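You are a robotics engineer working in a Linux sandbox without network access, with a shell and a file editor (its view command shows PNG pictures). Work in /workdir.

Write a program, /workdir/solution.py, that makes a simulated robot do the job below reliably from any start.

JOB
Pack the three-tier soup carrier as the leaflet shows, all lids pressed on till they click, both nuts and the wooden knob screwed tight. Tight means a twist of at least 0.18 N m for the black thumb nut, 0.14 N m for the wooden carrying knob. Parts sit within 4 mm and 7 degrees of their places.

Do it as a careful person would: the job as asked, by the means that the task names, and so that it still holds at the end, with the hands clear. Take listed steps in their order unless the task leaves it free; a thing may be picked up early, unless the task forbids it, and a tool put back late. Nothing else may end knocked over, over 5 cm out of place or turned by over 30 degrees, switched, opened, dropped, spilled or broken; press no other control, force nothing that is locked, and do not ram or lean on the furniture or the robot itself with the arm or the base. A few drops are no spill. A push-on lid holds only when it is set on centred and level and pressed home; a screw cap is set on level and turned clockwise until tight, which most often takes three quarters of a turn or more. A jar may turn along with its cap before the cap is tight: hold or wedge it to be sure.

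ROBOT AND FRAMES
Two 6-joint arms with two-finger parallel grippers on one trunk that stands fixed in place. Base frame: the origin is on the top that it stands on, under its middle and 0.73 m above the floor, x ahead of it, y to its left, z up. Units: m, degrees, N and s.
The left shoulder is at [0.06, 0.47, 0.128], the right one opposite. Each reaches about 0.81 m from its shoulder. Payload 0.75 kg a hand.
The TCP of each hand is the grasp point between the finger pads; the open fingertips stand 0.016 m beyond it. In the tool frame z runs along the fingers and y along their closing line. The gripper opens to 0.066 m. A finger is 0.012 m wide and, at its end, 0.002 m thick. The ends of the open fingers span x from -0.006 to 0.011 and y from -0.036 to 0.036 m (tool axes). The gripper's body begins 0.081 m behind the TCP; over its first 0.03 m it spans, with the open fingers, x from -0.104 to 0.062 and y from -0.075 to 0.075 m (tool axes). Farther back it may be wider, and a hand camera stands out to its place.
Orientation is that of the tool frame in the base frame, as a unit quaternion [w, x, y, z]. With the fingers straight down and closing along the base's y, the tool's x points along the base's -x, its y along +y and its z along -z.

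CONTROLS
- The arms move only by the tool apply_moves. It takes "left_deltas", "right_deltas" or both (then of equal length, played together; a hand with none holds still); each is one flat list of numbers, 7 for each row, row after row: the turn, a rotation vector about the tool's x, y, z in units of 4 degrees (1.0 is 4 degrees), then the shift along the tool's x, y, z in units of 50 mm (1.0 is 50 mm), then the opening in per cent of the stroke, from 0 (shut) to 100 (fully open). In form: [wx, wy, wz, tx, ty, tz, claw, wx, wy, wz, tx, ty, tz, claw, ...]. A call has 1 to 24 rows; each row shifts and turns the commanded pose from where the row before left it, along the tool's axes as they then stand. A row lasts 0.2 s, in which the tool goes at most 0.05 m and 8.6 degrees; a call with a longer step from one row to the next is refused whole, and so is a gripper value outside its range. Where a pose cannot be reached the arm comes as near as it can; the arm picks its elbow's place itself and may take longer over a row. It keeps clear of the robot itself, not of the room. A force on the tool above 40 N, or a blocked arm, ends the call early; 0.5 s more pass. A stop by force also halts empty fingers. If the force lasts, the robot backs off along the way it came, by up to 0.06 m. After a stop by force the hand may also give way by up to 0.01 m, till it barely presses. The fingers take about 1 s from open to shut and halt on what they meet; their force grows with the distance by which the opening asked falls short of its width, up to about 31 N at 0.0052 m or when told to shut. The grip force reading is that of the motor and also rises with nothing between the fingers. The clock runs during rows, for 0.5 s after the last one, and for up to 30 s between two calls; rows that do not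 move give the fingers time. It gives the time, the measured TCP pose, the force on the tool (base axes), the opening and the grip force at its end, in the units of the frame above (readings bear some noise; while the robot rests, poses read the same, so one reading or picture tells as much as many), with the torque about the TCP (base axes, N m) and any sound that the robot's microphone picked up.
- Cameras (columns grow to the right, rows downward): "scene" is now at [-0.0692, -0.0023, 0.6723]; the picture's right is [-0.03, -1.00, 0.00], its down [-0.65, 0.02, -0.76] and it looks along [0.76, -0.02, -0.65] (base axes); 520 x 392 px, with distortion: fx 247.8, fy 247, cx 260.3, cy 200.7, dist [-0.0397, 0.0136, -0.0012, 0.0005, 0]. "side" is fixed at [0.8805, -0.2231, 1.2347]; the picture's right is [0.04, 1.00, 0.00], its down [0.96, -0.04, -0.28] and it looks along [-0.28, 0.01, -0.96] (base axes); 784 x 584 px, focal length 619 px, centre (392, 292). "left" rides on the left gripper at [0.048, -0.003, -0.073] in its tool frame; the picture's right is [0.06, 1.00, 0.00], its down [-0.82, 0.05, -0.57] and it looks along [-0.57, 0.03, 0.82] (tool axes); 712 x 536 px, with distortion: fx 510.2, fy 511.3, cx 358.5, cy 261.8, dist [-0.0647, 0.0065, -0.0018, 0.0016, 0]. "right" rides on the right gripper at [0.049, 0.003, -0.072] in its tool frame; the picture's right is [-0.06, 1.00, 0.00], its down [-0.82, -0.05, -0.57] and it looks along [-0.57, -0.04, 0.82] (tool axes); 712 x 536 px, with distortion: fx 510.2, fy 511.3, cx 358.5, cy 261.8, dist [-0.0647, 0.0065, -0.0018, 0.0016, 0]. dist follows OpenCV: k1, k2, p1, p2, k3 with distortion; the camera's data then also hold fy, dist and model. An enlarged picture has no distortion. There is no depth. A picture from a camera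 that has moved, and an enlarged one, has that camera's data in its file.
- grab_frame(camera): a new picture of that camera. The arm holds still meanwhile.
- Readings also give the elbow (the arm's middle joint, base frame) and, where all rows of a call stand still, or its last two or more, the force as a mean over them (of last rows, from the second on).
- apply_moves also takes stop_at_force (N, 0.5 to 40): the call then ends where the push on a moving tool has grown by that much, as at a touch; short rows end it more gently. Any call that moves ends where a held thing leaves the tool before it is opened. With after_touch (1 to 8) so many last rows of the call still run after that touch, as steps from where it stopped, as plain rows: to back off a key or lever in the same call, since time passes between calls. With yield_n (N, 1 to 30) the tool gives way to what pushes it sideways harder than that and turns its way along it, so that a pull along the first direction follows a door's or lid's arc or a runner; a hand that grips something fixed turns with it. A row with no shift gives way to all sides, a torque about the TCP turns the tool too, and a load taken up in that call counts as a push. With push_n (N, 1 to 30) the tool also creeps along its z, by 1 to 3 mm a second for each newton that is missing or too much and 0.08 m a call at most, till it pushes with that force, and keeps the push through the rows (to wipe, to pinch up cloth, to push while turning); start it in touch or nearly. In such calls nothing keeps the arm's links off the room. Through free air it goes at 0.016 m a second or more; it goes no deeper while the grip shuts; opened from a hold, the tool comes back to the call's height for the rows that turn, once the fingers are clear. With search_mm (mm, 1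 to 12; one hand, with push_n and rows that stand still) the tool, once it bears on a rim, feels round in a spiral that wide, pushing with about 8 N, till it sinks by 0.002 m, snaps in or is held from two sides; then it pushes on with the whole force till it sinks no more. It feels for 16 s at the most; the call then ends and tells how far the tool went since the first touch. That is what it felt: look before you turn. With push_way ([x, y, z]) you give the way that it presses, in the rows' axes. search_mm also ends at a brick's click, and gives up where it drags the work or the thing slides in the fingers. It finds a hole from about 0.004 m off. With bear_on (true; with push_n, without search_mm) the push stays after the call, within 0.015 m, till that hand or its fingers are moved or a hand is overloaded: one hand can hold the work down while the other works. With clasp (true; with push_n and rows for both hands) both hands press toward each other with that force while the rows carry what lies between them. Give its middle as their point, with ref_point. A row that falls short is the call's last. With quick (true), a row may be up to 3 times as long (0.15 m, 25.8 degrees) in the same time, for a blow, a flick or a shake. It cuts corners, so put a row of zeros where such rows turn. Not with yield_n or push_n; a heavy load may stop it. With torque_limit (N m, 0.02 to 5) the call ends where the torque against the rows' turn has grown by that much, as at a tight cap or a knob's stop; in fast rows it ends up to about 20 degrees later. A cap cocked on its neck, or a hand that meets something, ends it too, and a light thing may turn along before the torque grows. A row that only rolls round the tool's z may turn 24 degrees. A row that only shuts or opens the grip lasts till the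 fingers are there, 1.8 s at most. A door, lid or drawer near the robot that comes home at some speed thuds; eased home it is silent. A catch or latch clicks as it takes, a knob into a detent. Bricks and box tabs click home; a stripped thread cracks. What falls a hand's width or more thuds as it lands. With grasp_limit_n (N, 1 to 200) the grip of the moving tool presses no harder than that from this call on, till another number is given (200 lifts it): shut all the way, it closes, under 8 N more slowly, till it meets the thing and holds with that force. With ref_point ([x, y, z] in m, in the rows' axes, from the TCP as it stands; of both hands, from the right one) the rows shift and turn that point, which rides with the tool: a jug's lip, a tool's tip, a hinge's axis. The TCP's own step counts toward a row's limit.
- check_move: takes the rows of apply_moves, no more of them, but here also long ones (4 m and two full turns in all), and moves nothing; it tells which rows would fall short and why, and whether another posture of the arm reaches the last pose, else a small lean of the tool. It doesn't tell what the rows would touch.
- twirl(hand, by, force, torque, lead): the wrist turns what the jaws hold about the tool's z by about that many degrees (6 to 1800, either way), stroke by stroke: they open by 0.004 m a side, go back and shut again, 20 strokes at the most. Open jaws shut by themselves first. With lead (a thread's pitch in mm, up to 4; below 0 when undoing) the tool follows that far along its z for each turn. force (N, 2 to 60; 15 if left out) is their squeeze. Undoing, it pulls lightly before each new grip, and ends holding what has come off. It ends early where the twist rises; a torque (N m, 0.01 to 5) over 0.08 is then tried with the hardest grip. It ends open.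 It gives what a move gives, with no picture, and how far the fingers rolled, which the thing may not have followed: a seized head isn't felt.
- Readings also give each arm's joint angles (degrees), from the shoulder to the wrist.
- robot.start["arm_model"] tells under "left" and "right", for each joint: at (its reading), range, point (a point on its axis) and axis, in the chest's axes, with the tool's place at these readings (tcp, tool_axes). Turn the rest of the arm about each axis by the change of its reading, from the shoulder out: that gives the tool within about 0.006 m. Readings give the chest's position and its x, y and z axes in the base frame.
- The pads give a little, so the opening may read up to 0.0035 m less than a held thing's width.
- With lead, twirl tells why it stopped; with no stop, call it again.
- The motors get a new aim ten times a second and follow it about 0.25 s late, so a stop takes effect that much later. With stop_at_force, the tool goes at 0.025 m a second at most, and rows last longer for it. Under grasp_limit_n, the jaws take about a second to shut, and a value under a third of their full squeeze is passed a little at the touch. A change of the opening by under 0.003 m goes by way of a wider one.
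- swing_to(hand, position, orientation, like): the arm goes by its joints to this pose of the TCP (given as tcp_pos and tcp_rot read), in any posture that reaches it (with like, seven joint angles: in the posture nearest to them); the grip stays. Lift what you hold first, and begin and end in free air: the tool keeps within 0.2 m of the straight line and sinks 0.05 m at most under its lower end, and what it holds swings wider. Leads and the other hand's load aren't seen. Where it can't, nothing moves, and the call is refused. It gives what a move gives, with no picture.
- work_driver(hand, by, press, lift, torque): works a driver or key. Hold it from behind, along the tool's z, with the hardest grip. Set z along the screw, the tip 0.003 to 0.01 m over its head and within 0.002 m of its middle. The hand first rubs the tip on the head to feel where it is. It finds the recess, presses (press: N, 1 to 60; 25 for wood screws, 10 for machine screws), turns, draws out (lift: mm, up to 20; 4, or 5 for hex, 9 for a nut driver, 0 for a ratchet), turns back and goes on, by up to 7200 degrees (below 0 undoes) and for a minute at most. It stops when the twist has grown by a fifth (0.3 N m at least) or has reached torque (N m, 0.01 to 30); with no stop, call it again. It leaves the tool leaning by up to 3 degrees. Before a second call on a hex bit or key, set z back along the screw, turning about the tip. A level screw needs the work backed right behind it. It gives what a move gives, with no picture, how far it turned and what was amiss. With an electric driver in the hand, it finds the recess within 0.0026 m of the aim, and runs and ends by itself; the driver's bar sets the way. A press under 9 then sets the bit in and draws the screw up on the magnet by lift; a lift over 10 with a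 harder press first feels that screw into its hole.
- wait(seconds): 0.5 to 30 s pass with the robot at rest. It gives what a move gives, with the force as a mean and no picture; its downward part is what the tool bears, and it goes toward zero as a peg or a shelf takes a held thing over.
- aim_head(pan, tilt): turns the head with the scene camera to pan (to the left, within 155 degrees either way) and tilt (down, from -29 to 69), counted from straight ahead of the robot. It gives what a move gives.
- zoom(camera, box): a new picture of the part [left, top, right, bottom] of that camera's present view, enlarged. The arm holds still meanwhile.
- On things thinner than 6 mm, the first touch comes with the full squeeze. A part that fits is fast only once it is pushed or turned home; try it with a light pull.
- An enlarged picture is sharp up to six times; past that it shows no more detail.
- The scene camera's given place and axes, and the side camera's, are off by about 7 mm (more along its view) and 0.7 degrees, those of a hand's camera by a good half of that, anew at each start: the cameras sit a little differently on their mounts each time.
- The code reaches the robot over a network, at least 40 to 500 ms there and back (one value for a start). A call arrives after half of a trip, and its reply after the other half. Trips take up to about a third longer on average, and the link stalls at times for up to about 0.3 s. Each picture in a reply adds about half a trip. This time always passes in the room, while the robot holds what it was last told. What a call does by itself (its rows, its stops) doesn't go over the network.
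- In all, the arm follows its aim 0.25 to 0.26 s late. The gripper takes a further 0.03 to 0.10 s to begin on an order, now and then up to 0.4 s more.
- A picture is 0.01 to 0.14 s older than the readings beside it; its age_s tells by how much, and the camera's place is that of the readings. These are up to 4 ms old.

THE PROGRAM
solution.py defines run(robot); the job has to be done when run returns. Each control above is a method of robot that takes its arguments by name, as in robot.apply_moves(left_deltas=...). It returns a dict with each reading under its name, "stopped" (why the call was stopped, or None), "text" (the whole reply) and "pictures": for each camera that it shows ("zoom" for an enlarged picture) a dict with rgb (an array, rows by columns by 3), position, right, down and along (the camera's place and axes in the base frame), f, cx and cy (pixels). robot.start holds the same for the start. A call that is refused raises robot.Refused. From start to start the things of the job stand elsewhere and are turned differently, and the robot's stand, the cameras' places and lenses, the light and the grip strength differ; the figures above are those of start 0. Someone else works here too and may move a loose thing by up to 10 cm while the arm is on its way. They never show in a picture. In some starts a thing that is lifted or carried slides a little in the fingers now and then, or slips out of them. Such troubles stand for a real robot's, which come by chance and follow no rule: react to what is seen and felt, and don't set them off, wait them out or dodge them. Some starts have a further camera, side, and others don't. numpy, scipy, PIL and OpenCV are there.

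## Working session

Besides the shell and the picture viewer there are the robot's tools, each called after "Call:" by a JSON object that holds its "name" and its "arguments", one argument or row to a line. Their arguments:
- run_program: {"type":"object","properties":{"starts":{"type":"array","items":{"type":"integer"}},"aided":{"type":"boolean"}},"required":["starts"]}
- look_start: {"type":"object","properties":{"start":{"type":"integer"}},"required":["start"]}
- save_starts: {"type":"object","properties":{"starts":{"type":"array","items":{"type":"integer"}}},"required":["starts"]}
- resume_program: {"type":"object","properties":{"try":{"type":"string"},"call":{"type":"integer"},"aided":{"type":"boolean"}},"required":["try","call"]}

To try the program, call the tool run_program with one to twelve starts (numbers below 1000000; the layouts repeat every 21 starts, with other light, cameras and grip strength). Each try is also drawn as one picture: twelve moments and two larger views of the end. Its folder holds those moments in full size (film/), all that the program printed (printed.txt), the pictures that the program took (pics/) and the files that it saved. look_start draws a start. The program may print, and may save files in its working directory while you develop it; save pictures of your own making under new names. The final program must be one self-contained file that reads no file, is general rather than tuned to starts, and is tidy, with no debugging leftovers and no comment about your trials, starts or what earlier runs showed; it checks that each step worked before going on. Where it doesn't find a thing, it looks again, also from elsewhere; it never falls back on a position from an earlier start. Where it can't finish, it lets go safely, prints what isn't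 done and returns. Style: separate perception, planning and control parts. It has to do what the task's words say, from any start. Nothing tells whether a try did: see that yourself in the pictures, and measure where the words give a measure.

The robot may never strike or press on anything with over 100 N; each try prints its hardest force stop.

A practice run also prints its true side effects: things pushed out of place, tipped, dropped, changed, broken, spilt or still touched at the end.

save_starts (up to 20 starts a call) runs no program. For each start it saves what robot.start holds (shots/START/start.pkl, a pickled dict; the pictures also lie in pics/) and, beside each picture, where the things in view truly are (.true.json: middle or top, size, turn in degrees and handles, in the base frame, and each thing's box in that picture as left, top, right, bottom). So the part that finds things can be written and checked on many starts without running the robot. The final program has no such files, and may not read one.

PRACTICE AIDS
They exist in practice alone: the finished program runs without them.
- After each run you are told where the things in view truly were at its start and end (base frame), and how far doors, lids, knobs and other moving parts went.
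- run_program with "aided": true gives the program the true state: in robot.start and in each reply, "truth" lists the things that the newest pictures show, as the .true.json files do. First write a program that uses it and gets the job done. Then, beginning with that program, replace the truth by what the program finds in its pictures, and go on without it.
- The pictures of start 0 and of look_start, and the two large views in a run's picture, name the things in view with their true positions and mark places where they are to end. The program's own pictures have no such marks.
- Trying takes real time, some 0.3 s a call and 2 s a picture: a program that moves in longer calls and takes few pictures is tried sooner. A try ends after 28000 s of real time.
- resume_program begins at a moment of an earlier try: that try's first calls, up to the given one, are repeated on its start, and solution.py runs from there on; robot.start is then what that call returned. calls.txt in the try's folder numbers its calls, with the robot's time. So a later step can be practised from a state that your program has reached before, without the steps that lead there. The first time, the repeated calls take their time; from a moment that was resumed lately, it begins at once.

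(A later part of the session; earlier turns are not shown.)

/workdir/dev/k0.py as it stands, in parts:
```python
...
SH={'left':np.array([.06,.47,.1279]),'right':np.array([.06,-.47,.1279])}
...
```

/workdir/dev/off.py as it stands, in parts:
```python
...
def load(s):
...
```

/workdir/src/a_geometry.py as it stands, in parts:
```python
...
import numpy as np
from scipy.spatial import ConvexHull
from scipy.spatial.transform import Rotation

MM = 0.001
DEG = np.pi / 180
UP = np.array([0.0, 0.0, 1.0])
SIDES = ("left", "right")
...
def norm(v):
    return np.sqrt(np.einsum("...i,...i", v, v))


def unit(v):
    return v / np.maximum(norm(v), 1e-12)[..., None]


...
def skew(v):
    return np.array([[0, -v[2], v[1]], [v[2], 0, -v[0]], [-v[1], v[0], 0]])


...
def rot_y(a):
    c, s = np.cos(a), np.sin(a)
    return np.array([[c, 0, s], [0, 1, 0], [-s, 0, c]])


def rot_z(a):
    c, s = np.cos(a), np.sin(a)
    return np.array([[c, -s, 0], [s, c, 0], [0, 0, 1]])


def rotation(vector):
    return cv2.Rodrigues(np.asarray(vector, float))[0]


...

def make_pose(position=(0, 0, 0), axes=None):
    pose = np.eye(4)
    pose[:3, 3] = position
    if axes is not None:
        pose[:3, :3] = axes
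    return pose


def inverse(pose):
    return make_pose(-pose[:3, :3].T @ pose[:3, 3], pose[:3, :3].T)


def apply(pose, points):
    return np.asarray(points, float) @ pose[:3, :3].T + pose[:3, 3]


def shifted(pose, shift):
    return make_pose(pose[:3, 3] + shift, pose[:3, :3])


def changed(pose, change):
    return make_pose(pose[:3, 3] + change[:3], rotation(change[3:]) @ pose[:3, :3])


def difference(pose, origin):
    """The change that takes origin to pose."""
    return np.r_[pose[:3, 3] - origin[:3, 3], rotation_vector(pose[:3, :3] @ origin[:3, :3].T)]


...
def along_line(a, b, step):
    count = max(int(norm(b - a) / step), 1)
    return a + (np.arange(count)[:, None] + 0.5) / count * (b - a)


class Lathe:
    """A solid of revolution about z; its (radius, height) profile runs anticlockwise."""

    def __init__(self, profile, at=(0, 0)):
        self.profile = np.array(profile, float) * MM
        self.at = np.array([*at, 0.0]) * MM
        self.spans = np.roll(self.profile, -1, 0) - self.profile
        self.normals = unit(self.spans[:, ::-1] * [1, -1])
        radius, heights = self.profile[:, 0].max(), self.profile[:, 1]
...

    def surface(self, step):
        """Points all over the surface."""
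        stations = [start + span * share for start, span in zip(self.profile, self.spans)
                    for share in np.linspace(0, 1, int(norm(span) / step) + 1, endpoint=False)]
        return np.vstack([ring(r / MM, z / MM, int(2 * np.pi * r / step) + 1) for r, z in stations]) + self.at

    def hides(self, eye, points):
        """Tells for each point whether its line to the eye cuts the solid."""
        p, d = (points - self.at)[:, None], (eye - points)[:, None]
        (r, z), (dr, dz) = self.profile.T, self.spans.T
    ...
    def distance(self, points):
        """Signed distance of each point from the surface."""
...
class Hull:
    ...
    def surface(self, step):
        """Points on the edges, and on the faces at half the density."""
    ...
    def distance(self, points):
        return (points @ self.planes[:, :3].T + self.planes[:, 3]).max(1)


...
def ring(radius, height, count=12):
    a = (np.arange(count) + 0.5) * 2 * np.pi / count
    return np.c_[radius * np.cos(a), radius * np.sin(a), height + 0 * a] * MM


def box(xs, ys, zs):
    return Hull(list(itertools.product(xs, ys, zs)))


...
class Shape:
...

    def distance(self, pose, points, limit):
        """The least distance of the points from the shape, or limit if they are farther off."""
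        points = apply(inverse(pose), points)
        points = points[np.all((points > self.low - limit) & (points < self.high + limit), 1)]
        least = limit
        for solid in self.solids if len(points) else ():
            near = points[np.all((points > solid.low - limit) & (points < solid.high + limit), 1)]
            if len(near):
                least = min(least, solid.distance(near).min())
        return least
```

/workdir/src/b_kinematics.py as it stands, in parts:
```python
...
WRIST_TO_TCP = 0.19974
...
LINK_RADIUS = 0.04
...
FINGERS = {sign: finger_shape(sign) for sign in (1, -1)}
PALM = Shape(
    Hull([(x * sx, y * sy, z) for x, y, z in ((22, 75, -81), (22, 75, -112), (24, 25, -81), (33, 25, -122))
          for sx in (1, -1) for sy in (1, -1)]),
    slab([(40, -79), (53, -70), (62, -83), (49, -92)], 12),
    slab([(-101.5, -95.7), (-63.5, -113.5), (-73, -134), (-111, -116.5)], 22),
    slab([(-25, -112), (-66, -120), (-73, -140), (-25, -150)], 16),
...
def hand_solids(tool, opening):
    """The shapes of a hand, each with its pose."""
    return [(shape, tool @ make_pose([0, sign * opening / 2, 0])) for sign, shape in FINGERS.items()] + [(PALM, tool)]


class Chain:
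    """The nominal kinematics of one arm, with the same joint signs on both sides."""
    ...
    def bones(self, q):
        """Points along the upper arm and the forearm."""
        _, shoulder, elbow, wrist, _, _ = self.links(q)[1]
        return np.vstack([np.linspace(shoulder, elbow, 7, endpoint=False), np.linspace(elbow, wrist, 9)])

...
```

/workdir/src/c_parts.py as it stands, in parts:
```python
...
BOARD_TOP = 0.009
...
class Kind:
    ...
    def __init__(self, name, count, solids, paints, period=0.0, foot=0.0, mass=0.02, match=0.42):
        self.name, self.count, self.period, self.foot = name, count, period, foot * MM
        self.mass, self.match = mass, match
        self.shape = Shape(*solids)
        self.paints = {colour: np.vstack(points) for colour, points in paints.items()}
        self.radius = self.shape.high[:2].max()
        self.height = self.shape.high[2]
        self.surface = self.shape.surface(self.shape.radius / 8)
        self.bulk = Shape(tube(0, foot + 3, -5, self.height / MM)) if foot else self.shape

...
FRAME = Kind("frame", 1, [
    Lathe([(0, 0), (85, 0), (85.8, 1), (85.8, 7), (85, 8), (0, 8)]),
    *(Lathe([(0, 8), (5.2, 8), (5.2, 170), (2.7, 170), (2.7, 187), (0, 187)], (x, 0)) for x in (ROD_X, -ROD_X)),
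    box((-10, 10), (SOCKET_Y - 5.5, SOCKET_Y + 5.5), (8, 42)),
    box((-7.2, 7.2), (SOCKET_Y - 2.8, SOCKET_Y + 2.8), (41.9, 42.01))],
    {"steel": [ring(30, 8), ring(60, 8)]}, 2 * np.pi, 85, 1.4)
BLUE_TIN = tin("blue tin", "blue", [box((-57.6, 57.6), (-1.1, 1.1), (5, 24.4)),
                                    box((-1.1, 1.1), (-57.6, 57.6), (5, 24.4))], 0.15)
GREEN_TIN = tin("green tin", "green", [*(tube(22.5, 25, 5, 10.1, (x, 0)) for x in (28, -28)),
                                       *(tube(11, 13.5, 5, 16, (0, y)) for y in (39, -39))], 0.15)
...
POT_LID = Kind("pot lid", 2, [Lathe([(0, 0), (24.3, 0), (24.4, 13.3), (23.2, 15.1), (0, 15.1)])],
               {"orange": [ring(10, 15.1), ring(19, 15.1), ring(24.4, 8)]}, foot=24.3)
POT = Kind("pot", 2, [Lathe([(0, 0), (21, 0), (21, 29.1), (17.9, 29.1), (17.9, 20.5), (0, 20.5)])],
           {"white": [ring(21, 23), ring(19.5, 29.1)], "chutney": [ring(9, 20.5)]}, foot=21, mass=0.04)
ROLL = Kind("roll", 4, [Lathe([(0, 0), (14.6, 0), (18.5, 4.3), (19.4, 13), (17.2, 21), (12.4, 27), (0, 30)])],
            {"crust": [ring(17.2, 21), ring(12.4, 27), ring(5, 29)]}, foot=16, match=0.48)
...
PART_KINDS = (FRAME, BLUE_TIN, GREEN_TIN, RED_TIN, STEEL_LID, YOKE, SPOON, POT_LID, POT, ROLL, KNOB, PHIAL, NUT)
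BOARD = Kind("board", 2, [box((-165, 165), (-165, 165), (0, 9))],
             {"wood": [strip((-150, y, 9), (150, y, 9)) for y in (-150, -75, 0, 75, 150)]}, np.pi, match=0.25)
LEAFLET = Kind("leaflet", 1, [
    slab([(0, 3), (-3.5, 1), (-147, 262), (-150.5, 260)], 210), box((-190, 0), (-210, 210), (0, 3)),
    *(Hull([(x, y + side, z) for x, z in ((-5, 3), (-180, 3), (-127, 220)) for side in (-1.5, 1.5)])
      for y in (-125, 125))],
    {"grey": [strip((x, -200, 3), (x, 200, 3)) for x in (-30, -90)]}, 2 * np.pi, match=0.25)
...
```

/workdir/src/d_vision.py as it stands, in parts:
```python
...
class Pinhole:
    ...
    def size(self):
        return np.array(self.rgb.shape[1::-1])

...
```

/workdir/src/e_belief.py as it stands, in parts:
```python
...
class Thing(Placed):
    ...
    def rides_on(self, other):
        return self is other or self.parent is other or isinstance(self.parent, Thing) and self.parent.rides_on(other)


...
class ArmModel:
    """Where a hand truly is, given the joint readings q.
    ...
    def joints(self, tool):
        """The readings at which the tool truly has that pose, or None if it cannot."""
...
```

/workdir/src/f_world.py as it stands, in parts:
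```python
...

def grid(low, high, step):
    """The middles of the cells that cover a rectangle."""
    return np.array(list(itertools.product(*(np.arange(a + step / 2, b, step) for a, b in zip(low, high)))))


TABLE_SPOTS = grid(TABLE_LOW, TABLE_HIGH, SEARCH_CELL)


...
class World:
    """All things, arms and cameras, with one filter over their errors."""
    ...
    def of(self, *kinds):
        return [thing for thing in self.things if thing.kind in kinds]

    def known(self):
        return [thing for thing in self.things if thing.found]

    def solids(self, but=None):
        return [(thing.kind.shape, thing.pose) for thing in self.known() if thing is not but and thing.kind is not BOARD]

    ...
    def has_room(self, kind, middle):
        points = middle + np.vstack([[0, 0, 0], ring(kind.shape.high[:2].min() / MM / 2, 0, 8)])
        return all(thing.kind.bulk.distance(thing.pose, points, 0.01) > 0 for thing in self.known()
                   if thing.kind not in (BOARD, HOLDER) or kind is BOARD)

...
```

```bash
cd /workdir && python - <<'EOF'
s=open('/workdir/src/a_geometry.py').read()
s=s.replace("from scipy.spatial import ConvexHull\n","from scipy.sparse.csgraph import dijkstra\nfrom scipy.spatial import ConvexHull, cKDTree\n")
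s=s.replace('''    def surface(self, step):
        """Points all over the surface."""
        stations = [start + span * share for start, span in zip(self.profile, self.spans)
                    for share in np.linspace(0, 1, int(norm(span) / step) + 1, endpoint=False)]
        return np.vstack([ring(r / MM, z / MM, int(2 * np.pi * r / step) + 1) for r, z in stations]) + self.at
''','''    def surface(self, fine, coarse):
        """Points on the surface: finely spaced on its edges, coarsely between them."""
        stations = [(*(start + span * share), coarse if share else fine) for start, span in zip(self.profile, self.spans)
                    for share in np.linspace(0, 1, int(norm(span) / coarse) + 1, endpoint=False)]
        return np.vstack([ring(r / MM, z / MM, max(int(2 * np.pi * r / step), 5)) for r, z, step in stations]) + self.at
''')
s=s.replace('''    def surface(self, step):
        """Points on the edges, and on the faces at half the density."""
        grid = np.stack(np.meshgrid(*(np.arange(a + step / 2, b, 2 * step)
                                      for a, b in zip(self.low, self.high))), -1).reshape(-1, 3)
        heights = grid @ self.planes[:, :3].T + self.planes[:, 3]
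        faces = grid - heights.max(1)[:, None] * self.planes[heights.argmax(1), :3]
        faces = faces[(np.abs(heights.max(1) + step) < step) & (self.distance(faces) < 1e-6)]
        return np.vstack([self.corners, faces, *(along_line(a, b, step) for a, b in self.ends)])
''','''    def surface(self, fine, coarse):
        cells = grid(self.low, self.high, coarse)
        heights = cells @ self.planes[:, :3].T + self.planes[:, 3]
        faces = cells - heights.max(1)[:, None] * self.planes[heights.argmax(1), :3]
        faces = faces[(np.abs(heights.max(1)) < 0.7 * coarse) & (self.distance(faces) < 1e-6)]
        return np.vstack([self.corners, faces, *(along_line(a, b, fine) for a, b in self.ends)])
''')
s=s.replace('''    def surface(self, step):
        return np.vstack([solid.surface(step) for solid in self.solids])''','''    def surface(self, fine, coarse):
        """Points on the solids, at most one in each cube of the fine size."""
        points = np.vstack([solid.surface(fine, coarse) for solid in self.solids])
        return points[np.unique(np.rint(points / fine * 1.5), axis=0, return_index=True)[1]]''')
s=s.replace('''class Lathe:''','''def grid(low, high, step):
    """The middles of the cells, no larger than step, that fill a box."""
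    counts = np.ceil((np.array(high) - low) / step)
    return np.array(list(itertools.product(*(a + (np.arange(n) + 0.5) / n * (b - a) for a, b, n in zip(low, high, counts)))))


class Lathe:''')
open('/workdir/src/a_geometry.py','w').write(s)
s=open('/workdir/src/f_world.py').read()
a=s.index("def grid");b=s.index("TABLE_SPOTS =")
s=s[:a].rstrip()+"\n"+s[b:]
open('/workdir/src/f_world.py','w').write(s)
s=open('/workdir/src/c_parts.py').read()
s=s.replace("self.surface = self.shape.surface(self.shape.radius / 8)","self.surface = self.shape.surface(self.shape.radius / 8, self.shape.radius / 6)\n        self.skin = self.shape.surface(max(2.5 * MM, self.shape.radius / 45), 12 * MM)")
open('/workdir/src/c_parts.py','w').write(s)
EOF
cat > src/g_paths.py <<'EOF'
from f_world import *

# =============================================================================
# Planning: clearance and paths
# =============================================================================

FAR = 0.03
TRAVEL_MARGIN = 0.018
SIDE_LIMIT = 0.62
FINGER_CORNERS = np.vstack([solid.corners for solid in FINGERS[1].solids])
PALM_CORNERS = np.vstack([solid.corners for solid in PALM.solids])
HAND_SKINS = {shape: shape.surface(8 * MM, 15 * MM) for shape in (*FINGERS.values(), PALM)}
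LINK_SKIN = unit(grid([-1] * 3, [1] * 3, 0.5)) * LINK_RADIUS
ARM_BASE_SKIN = Lathe([(0, -128), (105, -128), (105, -108), (70, -108), (70, -40), (50, 25), (0, 25)]).surface(0.015, 0.015)


class Unable(Exception):
    """A step cannot be done as it was meant to be."""


class Room:
    """What one arm has to keep clear of, as things stand now.

    load is None, or the kind of a held thing with its pose in the tool frame.
    """

    def __init__(self, world, arm, but=(), with_other_arm=True):
        self.arm = arm
        points = [apply(thing.pose, thing.kind.skin) for thing in world.known()
                  if thing not in but and thing.kind is not BOARD and not thing.rides_on(arm)]
        points += [other.chain.shoulder + ARM_BASE_SKIN for other in world.arms.values()]
        for other in (other for other in world.arms.values() if with_other_arm and other is not arm):
            points += [apply(pose, HAND_SKINS[shape]) for shape, pose in hand_solids(other.pose, other.opening)]
            points += [bone + LINK_SKIN for bone in other.chain.bones(other.q)]
        self.points = np.vstack(points)
        self.tree = cKDTree(self.points)
        self.boards = [inverse(board.pose) for board in world.of(BOARD) if board.found]

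    def above_ground(self, points):
        """The least distance of the points from the table, the boards and the room's sides."""
        least = min(points[:, 2].min(), SIDE_LIMIT + FAR - np.abs(points[:, 1]).max())
        if least < FAR + BOARD_TOP:
            least = min([least, *(BOARD.shape.solids[0].distance(apply(board, points)).min() for board in self.boards)])
        return least

    def around_hand(self, tool, opening):
        """The clearance of the fingers and that of the palm."""
        near = self.points[self.tree.query_ball_point(apply(tool, [-0.02, 0, -0.08]), 0.135, return_sorted=False)]
        fingers, palm = hand_clearances(apply(inverse(tool), near), opening)
        corners = FINGER_CORNERS + [0, opening / 2, 0]
        return (min(fingers, self.above_ground(apply(tool, np.vstack([corners, corners * [1, -1, 1]])))),
                min(palm, self.above_ground(apply(tool, PALM_CORNERS))))

    def around(self, kind, pose):
        """The clearance of a thing, leaving out what it might stand on."""
        return min(self.tree.query(apply(pose, kind.surface[::2]), distance_upper_bound=FAR)[0].min(), FAR)

    def around_links(self, q):
        return self.tree.query(self.arm.chain.bones(q)[4:], distance_upper_bound=FAR + LINK_RADIUS)[0].min() - LINK_RADIUS

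    def clearance(self, q, opening, load):
        tool = self.arm.tool(q)
        least = min(*self.around_hand(tool, opening), self.around_links(q))
        if load:
            kind, pose = load[0], tool @ load[1]
            least = min(least, self.around(kind, pose), self.above_ground(apply(pose, kind.surface[::4])))
        return least


def hand_clearances(points, opening):
    """How far points in the tool frame are from the fingers, and from the palm."""
    folded = np.c_[points[:, 0], np.abs(points[:, 1]) - opening / 2, points[:, 2]]
    return FINGERS[1].distance(folded, FAR), PALM.distance(points, FAR)


def wrist_of(tool):
    return tool[:3, 3] - WRIST_TO_TCP * tool[:3, 2]


def follow(arm, tools):
    """The joint path through a row of tool poses, or None if the arm cannot follow them."""
    path = []
    for tool in tools:
        q = arm.joints(tool)
        if q is None or path and np.abs(q - path[-1]).max() > 30 * DEG:
            return None
        path.append(q)
    return np.array(path)


def line(arm, start, end):
    """The joint path that takes the tool straight from one pose to another."""
    change = difference(end, start)
    count = int(norm(change[:3]) / 0.01 + norm(change[3:]) / (5 * DEG)) + 2
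    return follow(arm, (changed(start, change * share) for share in np.linspace(0, 1, count)))


def leg(arm, start, end, level):
    """The joint path between two postures; with level, a held thing is not tipped on the way."""
    first, last = arm.tool(start), arm.tool(end)
    shares = np.linspace(0, 1, int(norm(last[:3, 3] - first[:3, 3]) / 0.02 + np.abs(end - start).max() / (10 * DEG)) + 2)
    path = start + np.outer(shares, end - start)
    if level is None:
        return path
    tools = []
    for q, share in zip(path, shares):
        tool = arm.tool(q)
        up = unit((1 - share) * first[:3, :3] @ level + share * last[:3, :3] @ level)
        axes = shortest_turn(tool[:3, :3] @ level, up) @ tool[:3, :3]
        wrist = np.r_[wrist_of(tool)[:2], (1 - share) * wrist_of(first)[2] + share * wrist_of(last)[2]]
        tools.append(make_pose(wrist + WRIST_TO_TCP * axes[:, 2], axes))
    return follow(arm, tools)


def detours(arm, q):
    """Postures with the tool raised and drawn in from where q has it."""
    tool = arm.tool(q)
    inward = unit((arm.chain.shoulder - tool[:3, 3]) * [1, 1, 0])
    postures = (arm.joints(shifted(tool, inward * back + UP * rise))
                for back in (0, 0.05, 0.14) for rise in (0, 0.03, 0.065, 0.12, 0.2, 0.28)
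                if back + rise > 0 and tool[2, 3] + rise < 0.42)
    return [posture for posture in postures if posture is not None]


def route(room, start, end, opening, load=None):
    """A short clear way between two postures, as a list of joint paths."""
    arm = room.arm
    nodes = np.array([start, end, *detours(arm, start), *detours(arm, end)])
    places = np.array([arm.tool(q)[:3, 3] for q in nodes])
    lengths = norm(places[:, None] - places) + 0.05 * norm(nodes[:, None] - nodes) + 0.04
    lengths *= 1 + 3 * bool(load) * (places[:, None, 2] + places[:, 2])
    tight = np.array([room.clearance(q, opening, load) for q in nodes[:2]]) - 2 * MM

    def clear(q):
        away = norm(arm.tool(q)[:3, 3] - places[:2]) + 0.05 * norm(q - nodes[:2])
        return room.clearance(q, opening, load) > min(TRAVEL_MARGIN, *(tight + 0.12 * away))

    for node in (node for node, q in enumerate(nodes) if not clear(q)):
        lengths[node] = lengths[:, node] = 0
    legs = {}
    while True:
        before = dijkstra(lengths, indices=0, return_predecessors=True)[1]
        if before[1] < 0:
            raise Unable("there is no clear way")
        steps = [(before[1], 1)]
        while steps[0][0] != 0:
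            steps.insert(0, (before[steps[0][0]], steps[0][0]))
        for step in (step for step in steps if step not in legs):
            path = leg(arm, *nodes[list(step)], load[1][:3, 2] if load else None)
            if path is None or not all(clear(q) for q in (*path[2:-1:3], *path[1:-1:3], *path[3:-1:3])):
                lengths[step] = 0
                break
            legs[step] = path
        else:
            return [legs[step] for step in steps]
EOF
python - <<'EOF'
s=open('/workdir/src/a_geometry.py').read()
s=s.replace('''    def distance(self, pose, points, limit):
        """The least distance of the points from the shape, or limit if they are farther off."""
        points = apply(inverse(pose), points)
''','''    def distance(self, points, limit):
        """The least distance of the points from the shape, or limit if they are farther off."""
''')
s=s.replace('''def make_pose(''','''def shortest_turn(a, b):
    """The rotation that takes one direction to another."""
    axis = skew(a) @ b
    return rotation(unit(axis) * np.arctan2(norm(axis), a @ b))


def make_pose(''')
open('/workdir/src/a_geometry.py','w').write(s)
s=open('/workdir/src/f_world.py').read()
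s=s.replace("thing.kind.bulk.distance(thing.pose, points, 0.01)","thing.kind.bulk.distance(apply(inverse(thing.pose), points), 0.01)")
open('/workdir/src/f_world.py','w').write(s)
EOF
cat > dev/feas.py <<'EOF'
from off import *
from g_paths import *
def grip_pose(point,yaw,pitch,pad=(2,0,8)):
    axes=rot_z(yaw)@rot_y(np.pi-pitch);return make_pose((np.array(point)-axes@pad)*MM,axes)
arms={h:ArmModel(Chain(k0.SH[h]),np.array([0,0,1.5,0,1,0])) for h in SIDES};W=World(arms,{})
F=make_pose([.5,0,0])
def put(k,i,p): W.of(k)[i].relative=F@make_pose(np.array(p)*MM)
def show(name,p,h,w):
    R=Room(W,arms['right'],with_other_arm=False);print(name,'rows pitch, cols yaw -60..60; finger/palm mm')
    for pitch in(-40,-30,-20,-10,-.01,0,10,20,30,40):
        print('%4d'%pitch,' '.join('%3.0f/%-3.0f'%tuple(np.array(R.around_hand(F@grip_pose(np.add(p[:3],[0,0,h]),(p[3]+y+180*(pitch<0))*DEG,pitch*DEG),w*MM))/MM) for y in range(-90,91,15)))
put(FRAME,0,[0,0,0]);put(BLUE_TIN,0,[0,0,8])
for i,(x,y) in enumerate([(-24,24),(24,-24),(-24,-24)]): put(ROLL,i,[x,y,14])
show('roll+7',[24,24,21,45],13,44)
put(GREEN_TIN,0,[0,0,54]);put(POT,0,[-28,0,60]);show('pot',[28,0,60,0],22,47)
put(POT_LID,0,[-28,0,77]);show('lid',[28,0,77,0],11,54)
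put(POT_LID,1,[28,0,77]);t=time.time();show('phial',[0,39,60,90],35,24);print((time.time()-t)/130,[len(k.skin) for k in (*PART_KINDS,LEAFLET)],[len(k.surface) for k in PART_KINDS])
EOF
python dev/feas.py
```

```text
roll+7 rows pitch, cols yaw -60..60; finger/palm mm
 -40  -2/6    -3/-10  -5/-11  -8/-11  -5/-27  -3/-10  -1/-12  -3/-7   -5/9    -8/11  -10/3    -9/-5   -3/-12
 -30  -2/6    -3/-9   -5/-2   -8/-11  -3/-17  -2/-7   -1/-4   -2/-7   -3/9    -8/-2  -10/-10  -9/-17  -3/-18
 -20  -2/6    -3/4    -5/10   -6/2    -4/-13  -2/2    -0/9    -2/2    -4/-3   -6/-16 -10/-18  -7/-19  -2/-19
 -10  -2/4    -3/6    -5/5    -6/-3   -6/-10  -3/1    -0/8    -3/-6   -6/-16  -6/-17  -7/-16  -3/-10  -2/-11
   0  -2/2    -3/-6   -5/-6   -6/-3   -6/-8   -5/-0   -2/-11  -5/-16  -6/-16  -6/-11  -5/-0   -2/7    -2/-3 
   0  -2/-3   -3/-11  -5/-10  -6/3    -6/4    -6/-4   -2/-12  -6/-16  -6/-14  -6/-7   -5/4    -2/11   -2/2  
  10  -2/-8   -3/-9   -5/-9   -6/-3   -6/9    -3/14   -1/4    -3/-10  -6/-16  -6/-17  -6/-12  -3/-7   -2/-7 
  20  -3/-6   -3/-10  -5/-11  -6/-2   -5/8    -2/6    -1/12   -2/5    -5/-7   -6/-16  -9/-18  -5/-19  -2/-17
  30  -2/6    -3/-6   -5/2    -7/-11  -3/-15  -2/-7   -2/0    -2/-5   -3/7    -7/-3  -10/-14  -9/-17  -3/-18
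  40  -2/6    -3/-10  -5/-11  -8/-11  -3/-27  -3/-8   -2/-12  -3/-7   -3/2    -8/6   -10/-0   -9/-9   -3/-16
pot rows pitch, cols yaw -60..60; finger/palm mm
 -40  -5/29   -6/19   -8/8    -6/-8   -3/-12  -2/-10   1/-20  -2/-10  -3/-12  -6/-8   -8/8    -6/19   -5/29 
 -30  -5/20   -6/18   -7/8    -5/-8   -1/-1    3/-3    7/-13   3/-3   -1/-1   -5/-8   -7/8    -6/18   -5/20 
 -20  -6/5    -6/17   -6/8    -4/5    -1/12    2/3     6/-7    2/3    -1/12   -4/5    -6/8    -6/17   -6/5  
 -10 -10/-9   -6/3    -6/10   -5/15   -3/6     0/0     4/-8    0/0    -3/6    -5/15   -6/10   -6/3   -10/-9 
   0 -10/-16 -10/-15  -8/-4   -6/5    -4/6    -2/-5    1/-7   -2/-5   -4/6    -6/5    -8/-4  -10/-15 -10/-16
   0 -10/-16 -10/-16 -10/-8   -6/1    -4/8    -2/12    1/13   -2/12   -4/8    -6/1   -10/-8  -10/-16 -10/-16
  10 -10/-12  -8/-1   -6/9    -5/18   -3/25   -0/16    4/18   -0/16   -3/25   -5/18   -6/9    -8/-1  -10/-12
  20  -7/5    -6/13   -6/8    -4/8    -1/19    2/10    6/8     2/10   -1/19   -4/8    -6/8    -6/13   -7/5  
  30  -6/16   -6/18   -7/8    -4/-5   -0/2     4/1     6/2     4/1    -0/2    -4/-5   -7/8    -6/18   -6/16 
  40  -5/27   -6/18   -8/8    -6/-8   -3/-10  -1/-6    2/-19  -1/-6   -3/-10  -6/-8   -8/8    -6/18   -5/27 
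lid rows pitch, cols yaw -60..60; finger/palm mm
 -40  -3/29   -4/18   -6/8    -7/-8   -3/-10   0/-7    3/-15   0/-7   -3/-10  -7/-8   -6/8    -4/18   -3/29 
 -30  -3/18   -4/18   -6/8    -4/-6   -1/-0    3/-0    6/-14   3/-0   -1/-0   -4/-6   -6/8    -4/18   -3/18 
 -20  -9/8    -4/16   -5/8    -5/7    -2/14    1/3     5/-1    1/3    -2/14   -5/7    -5/8    -4/16   -9/8  
 -10 -10/-8   -9/3    -5/10   -5/15   -3/6     0/-1    3/-3    0/-1   -3/6    -5/15   -5/10   -9/3   -10/-8 
   0 -10/-10 -10/-10  -8/-3   -5/6    -4/6    -2/-3    2/-6   -2/-3   -4/6    -5/6    -8/-3  -10/-10 -10/-10
   0 -10/-10 -10/-10  -8/-7   -5/2    -4/9    -2/13    2/15   -2/13   -4/9    -5/2    -8/-7  -10/-10 -10/-10
  10 -10/-9  -10/-0   -5/11   -5/18   -3/25    0/15    3/18    0/15   -3/25   -5/18   -5/11  -10/-0  -10/-9 
  20 -10/4    -4/14   -5/8    -5/10   -2/19    1/10    5/11    1/10   -2/19   -5/10   -5/8    -4/14  -10/4  
  30  -3/15   -4/18   -6/8    -4/-4   -1/4     3/4     7/2     3/4    -1/4    -4/-4   -6/8    -4/18   -3/15 
  40  -3/28   -4/18   -6/8    -6/-8   -2/-9    2/-7    5/-14   2/-7   -2/-9   -6/-8   -6/8    -4/18   -3/28 
phial rows pitch, cols yaw -60..60; finger/palm mm
 -40  -5/-18  -5/-18  -2/-18  -0/-18   0/-18   3/-13   5/1     3/-13   1/-18   0/-18  -2/-18  -5/-18  -5/-18
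 -30  -4/-12  -4/-10  -1/-9    0/-11   2/-12   4/-15   7/-4    4/-15   2/-12   0/-11  -1/-8   -4/-10  -4/-12
 -20  -4/6    -3/9    -1/8    -1/9     1/3     3/-7    6/-4    3/-7    1/3    -1/9    -1/8    -3/9    -4/5  
 -10  -3/18   -3/14   -3/13   -2/15   -0/6     2/4     5/-3    2/4    -0/6    -2/15   -3/13   -3/14   -3/19 
   0  -3/22   -3/19   -3/18   -2/3    -1/6     1/4     3/12    1/4    -1/6    -2/4    -3/18   -3/19   -3/22 
   0  -3/22   -3/15   -3/17   -2/2    -1/6     1/4     4/16    1/4    -1/6    -2/2    -3/17   -3/15   -3/22 
  10  -4/22   -2/5    -2/5    -1/8     0/6     3/4     5/-0    3/4     0/6    -1/8    -2/5    -2/4    -4/22 
  20  -4/9    -3/1    -1/-4   -0/8     2/7     4/-3    7/-4    4/-4    2/7    -0/8    -1/-4   -3/2    -4/9  
  30  -4/-11  -4/-6   -1/-7    0/-7    2/-12   3/-15   5/-4    3/-15   2/-12   0/-7   -1/-6   -4/-6   -4/-11
  40  -5/-18  -5/-16  -2/-15   2/-17   0/-18   2/-13   4/-2    2/-13   1/-18   2/-17  -2/-15  -5/-16  -5/-18
0.0005932404444767878 [1194, 1860, 2096, 1675, 779, 422, 427, 214, 225, 218, 202, 121, 162, 3539] [196, 333, 321, 341, 198, 109, 68, 226, 319, 246, 257, 230, 293]
```

```bash
cd /workdir && ls . src dev && wc -l src/*.py
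```

```text
.:
dev
mont.py
pics
runs
shots
solution.py
src
start0
v

dev:
__pycache__
anchor.py
arm0.py
bun.pkl
bun.py
cal1.pkl
cal1.py
cal2.py
cal3.py
colours.py
crop.py
dims.py
dims2.py
exp_servo.py
exp_survey.py
feas.py
fing.pkl
fing.py
fing2.py
fing3.py
fing4.py
hough.py
k0.py
kick.py
off.py
off2.py
off3.py
ortho.py
ov.py
par.json
shp.py
srv.py
stair.py
tr.py
tri.py
vis.py

src:
__pycache__
a_geometry.py
b_kinematics.py
c_parts.py
d_vision.py
e_belief.py
f_world.py
g_paths.py
  313 src/a_geometry.py
  107 src/b_kinematics.py
  101 src/c_parts.py
  320 src/d_vision.py
  176 src/e_belief.py
  256 src/f_world.py
  155 src/g_paths.py
 1428 total
```

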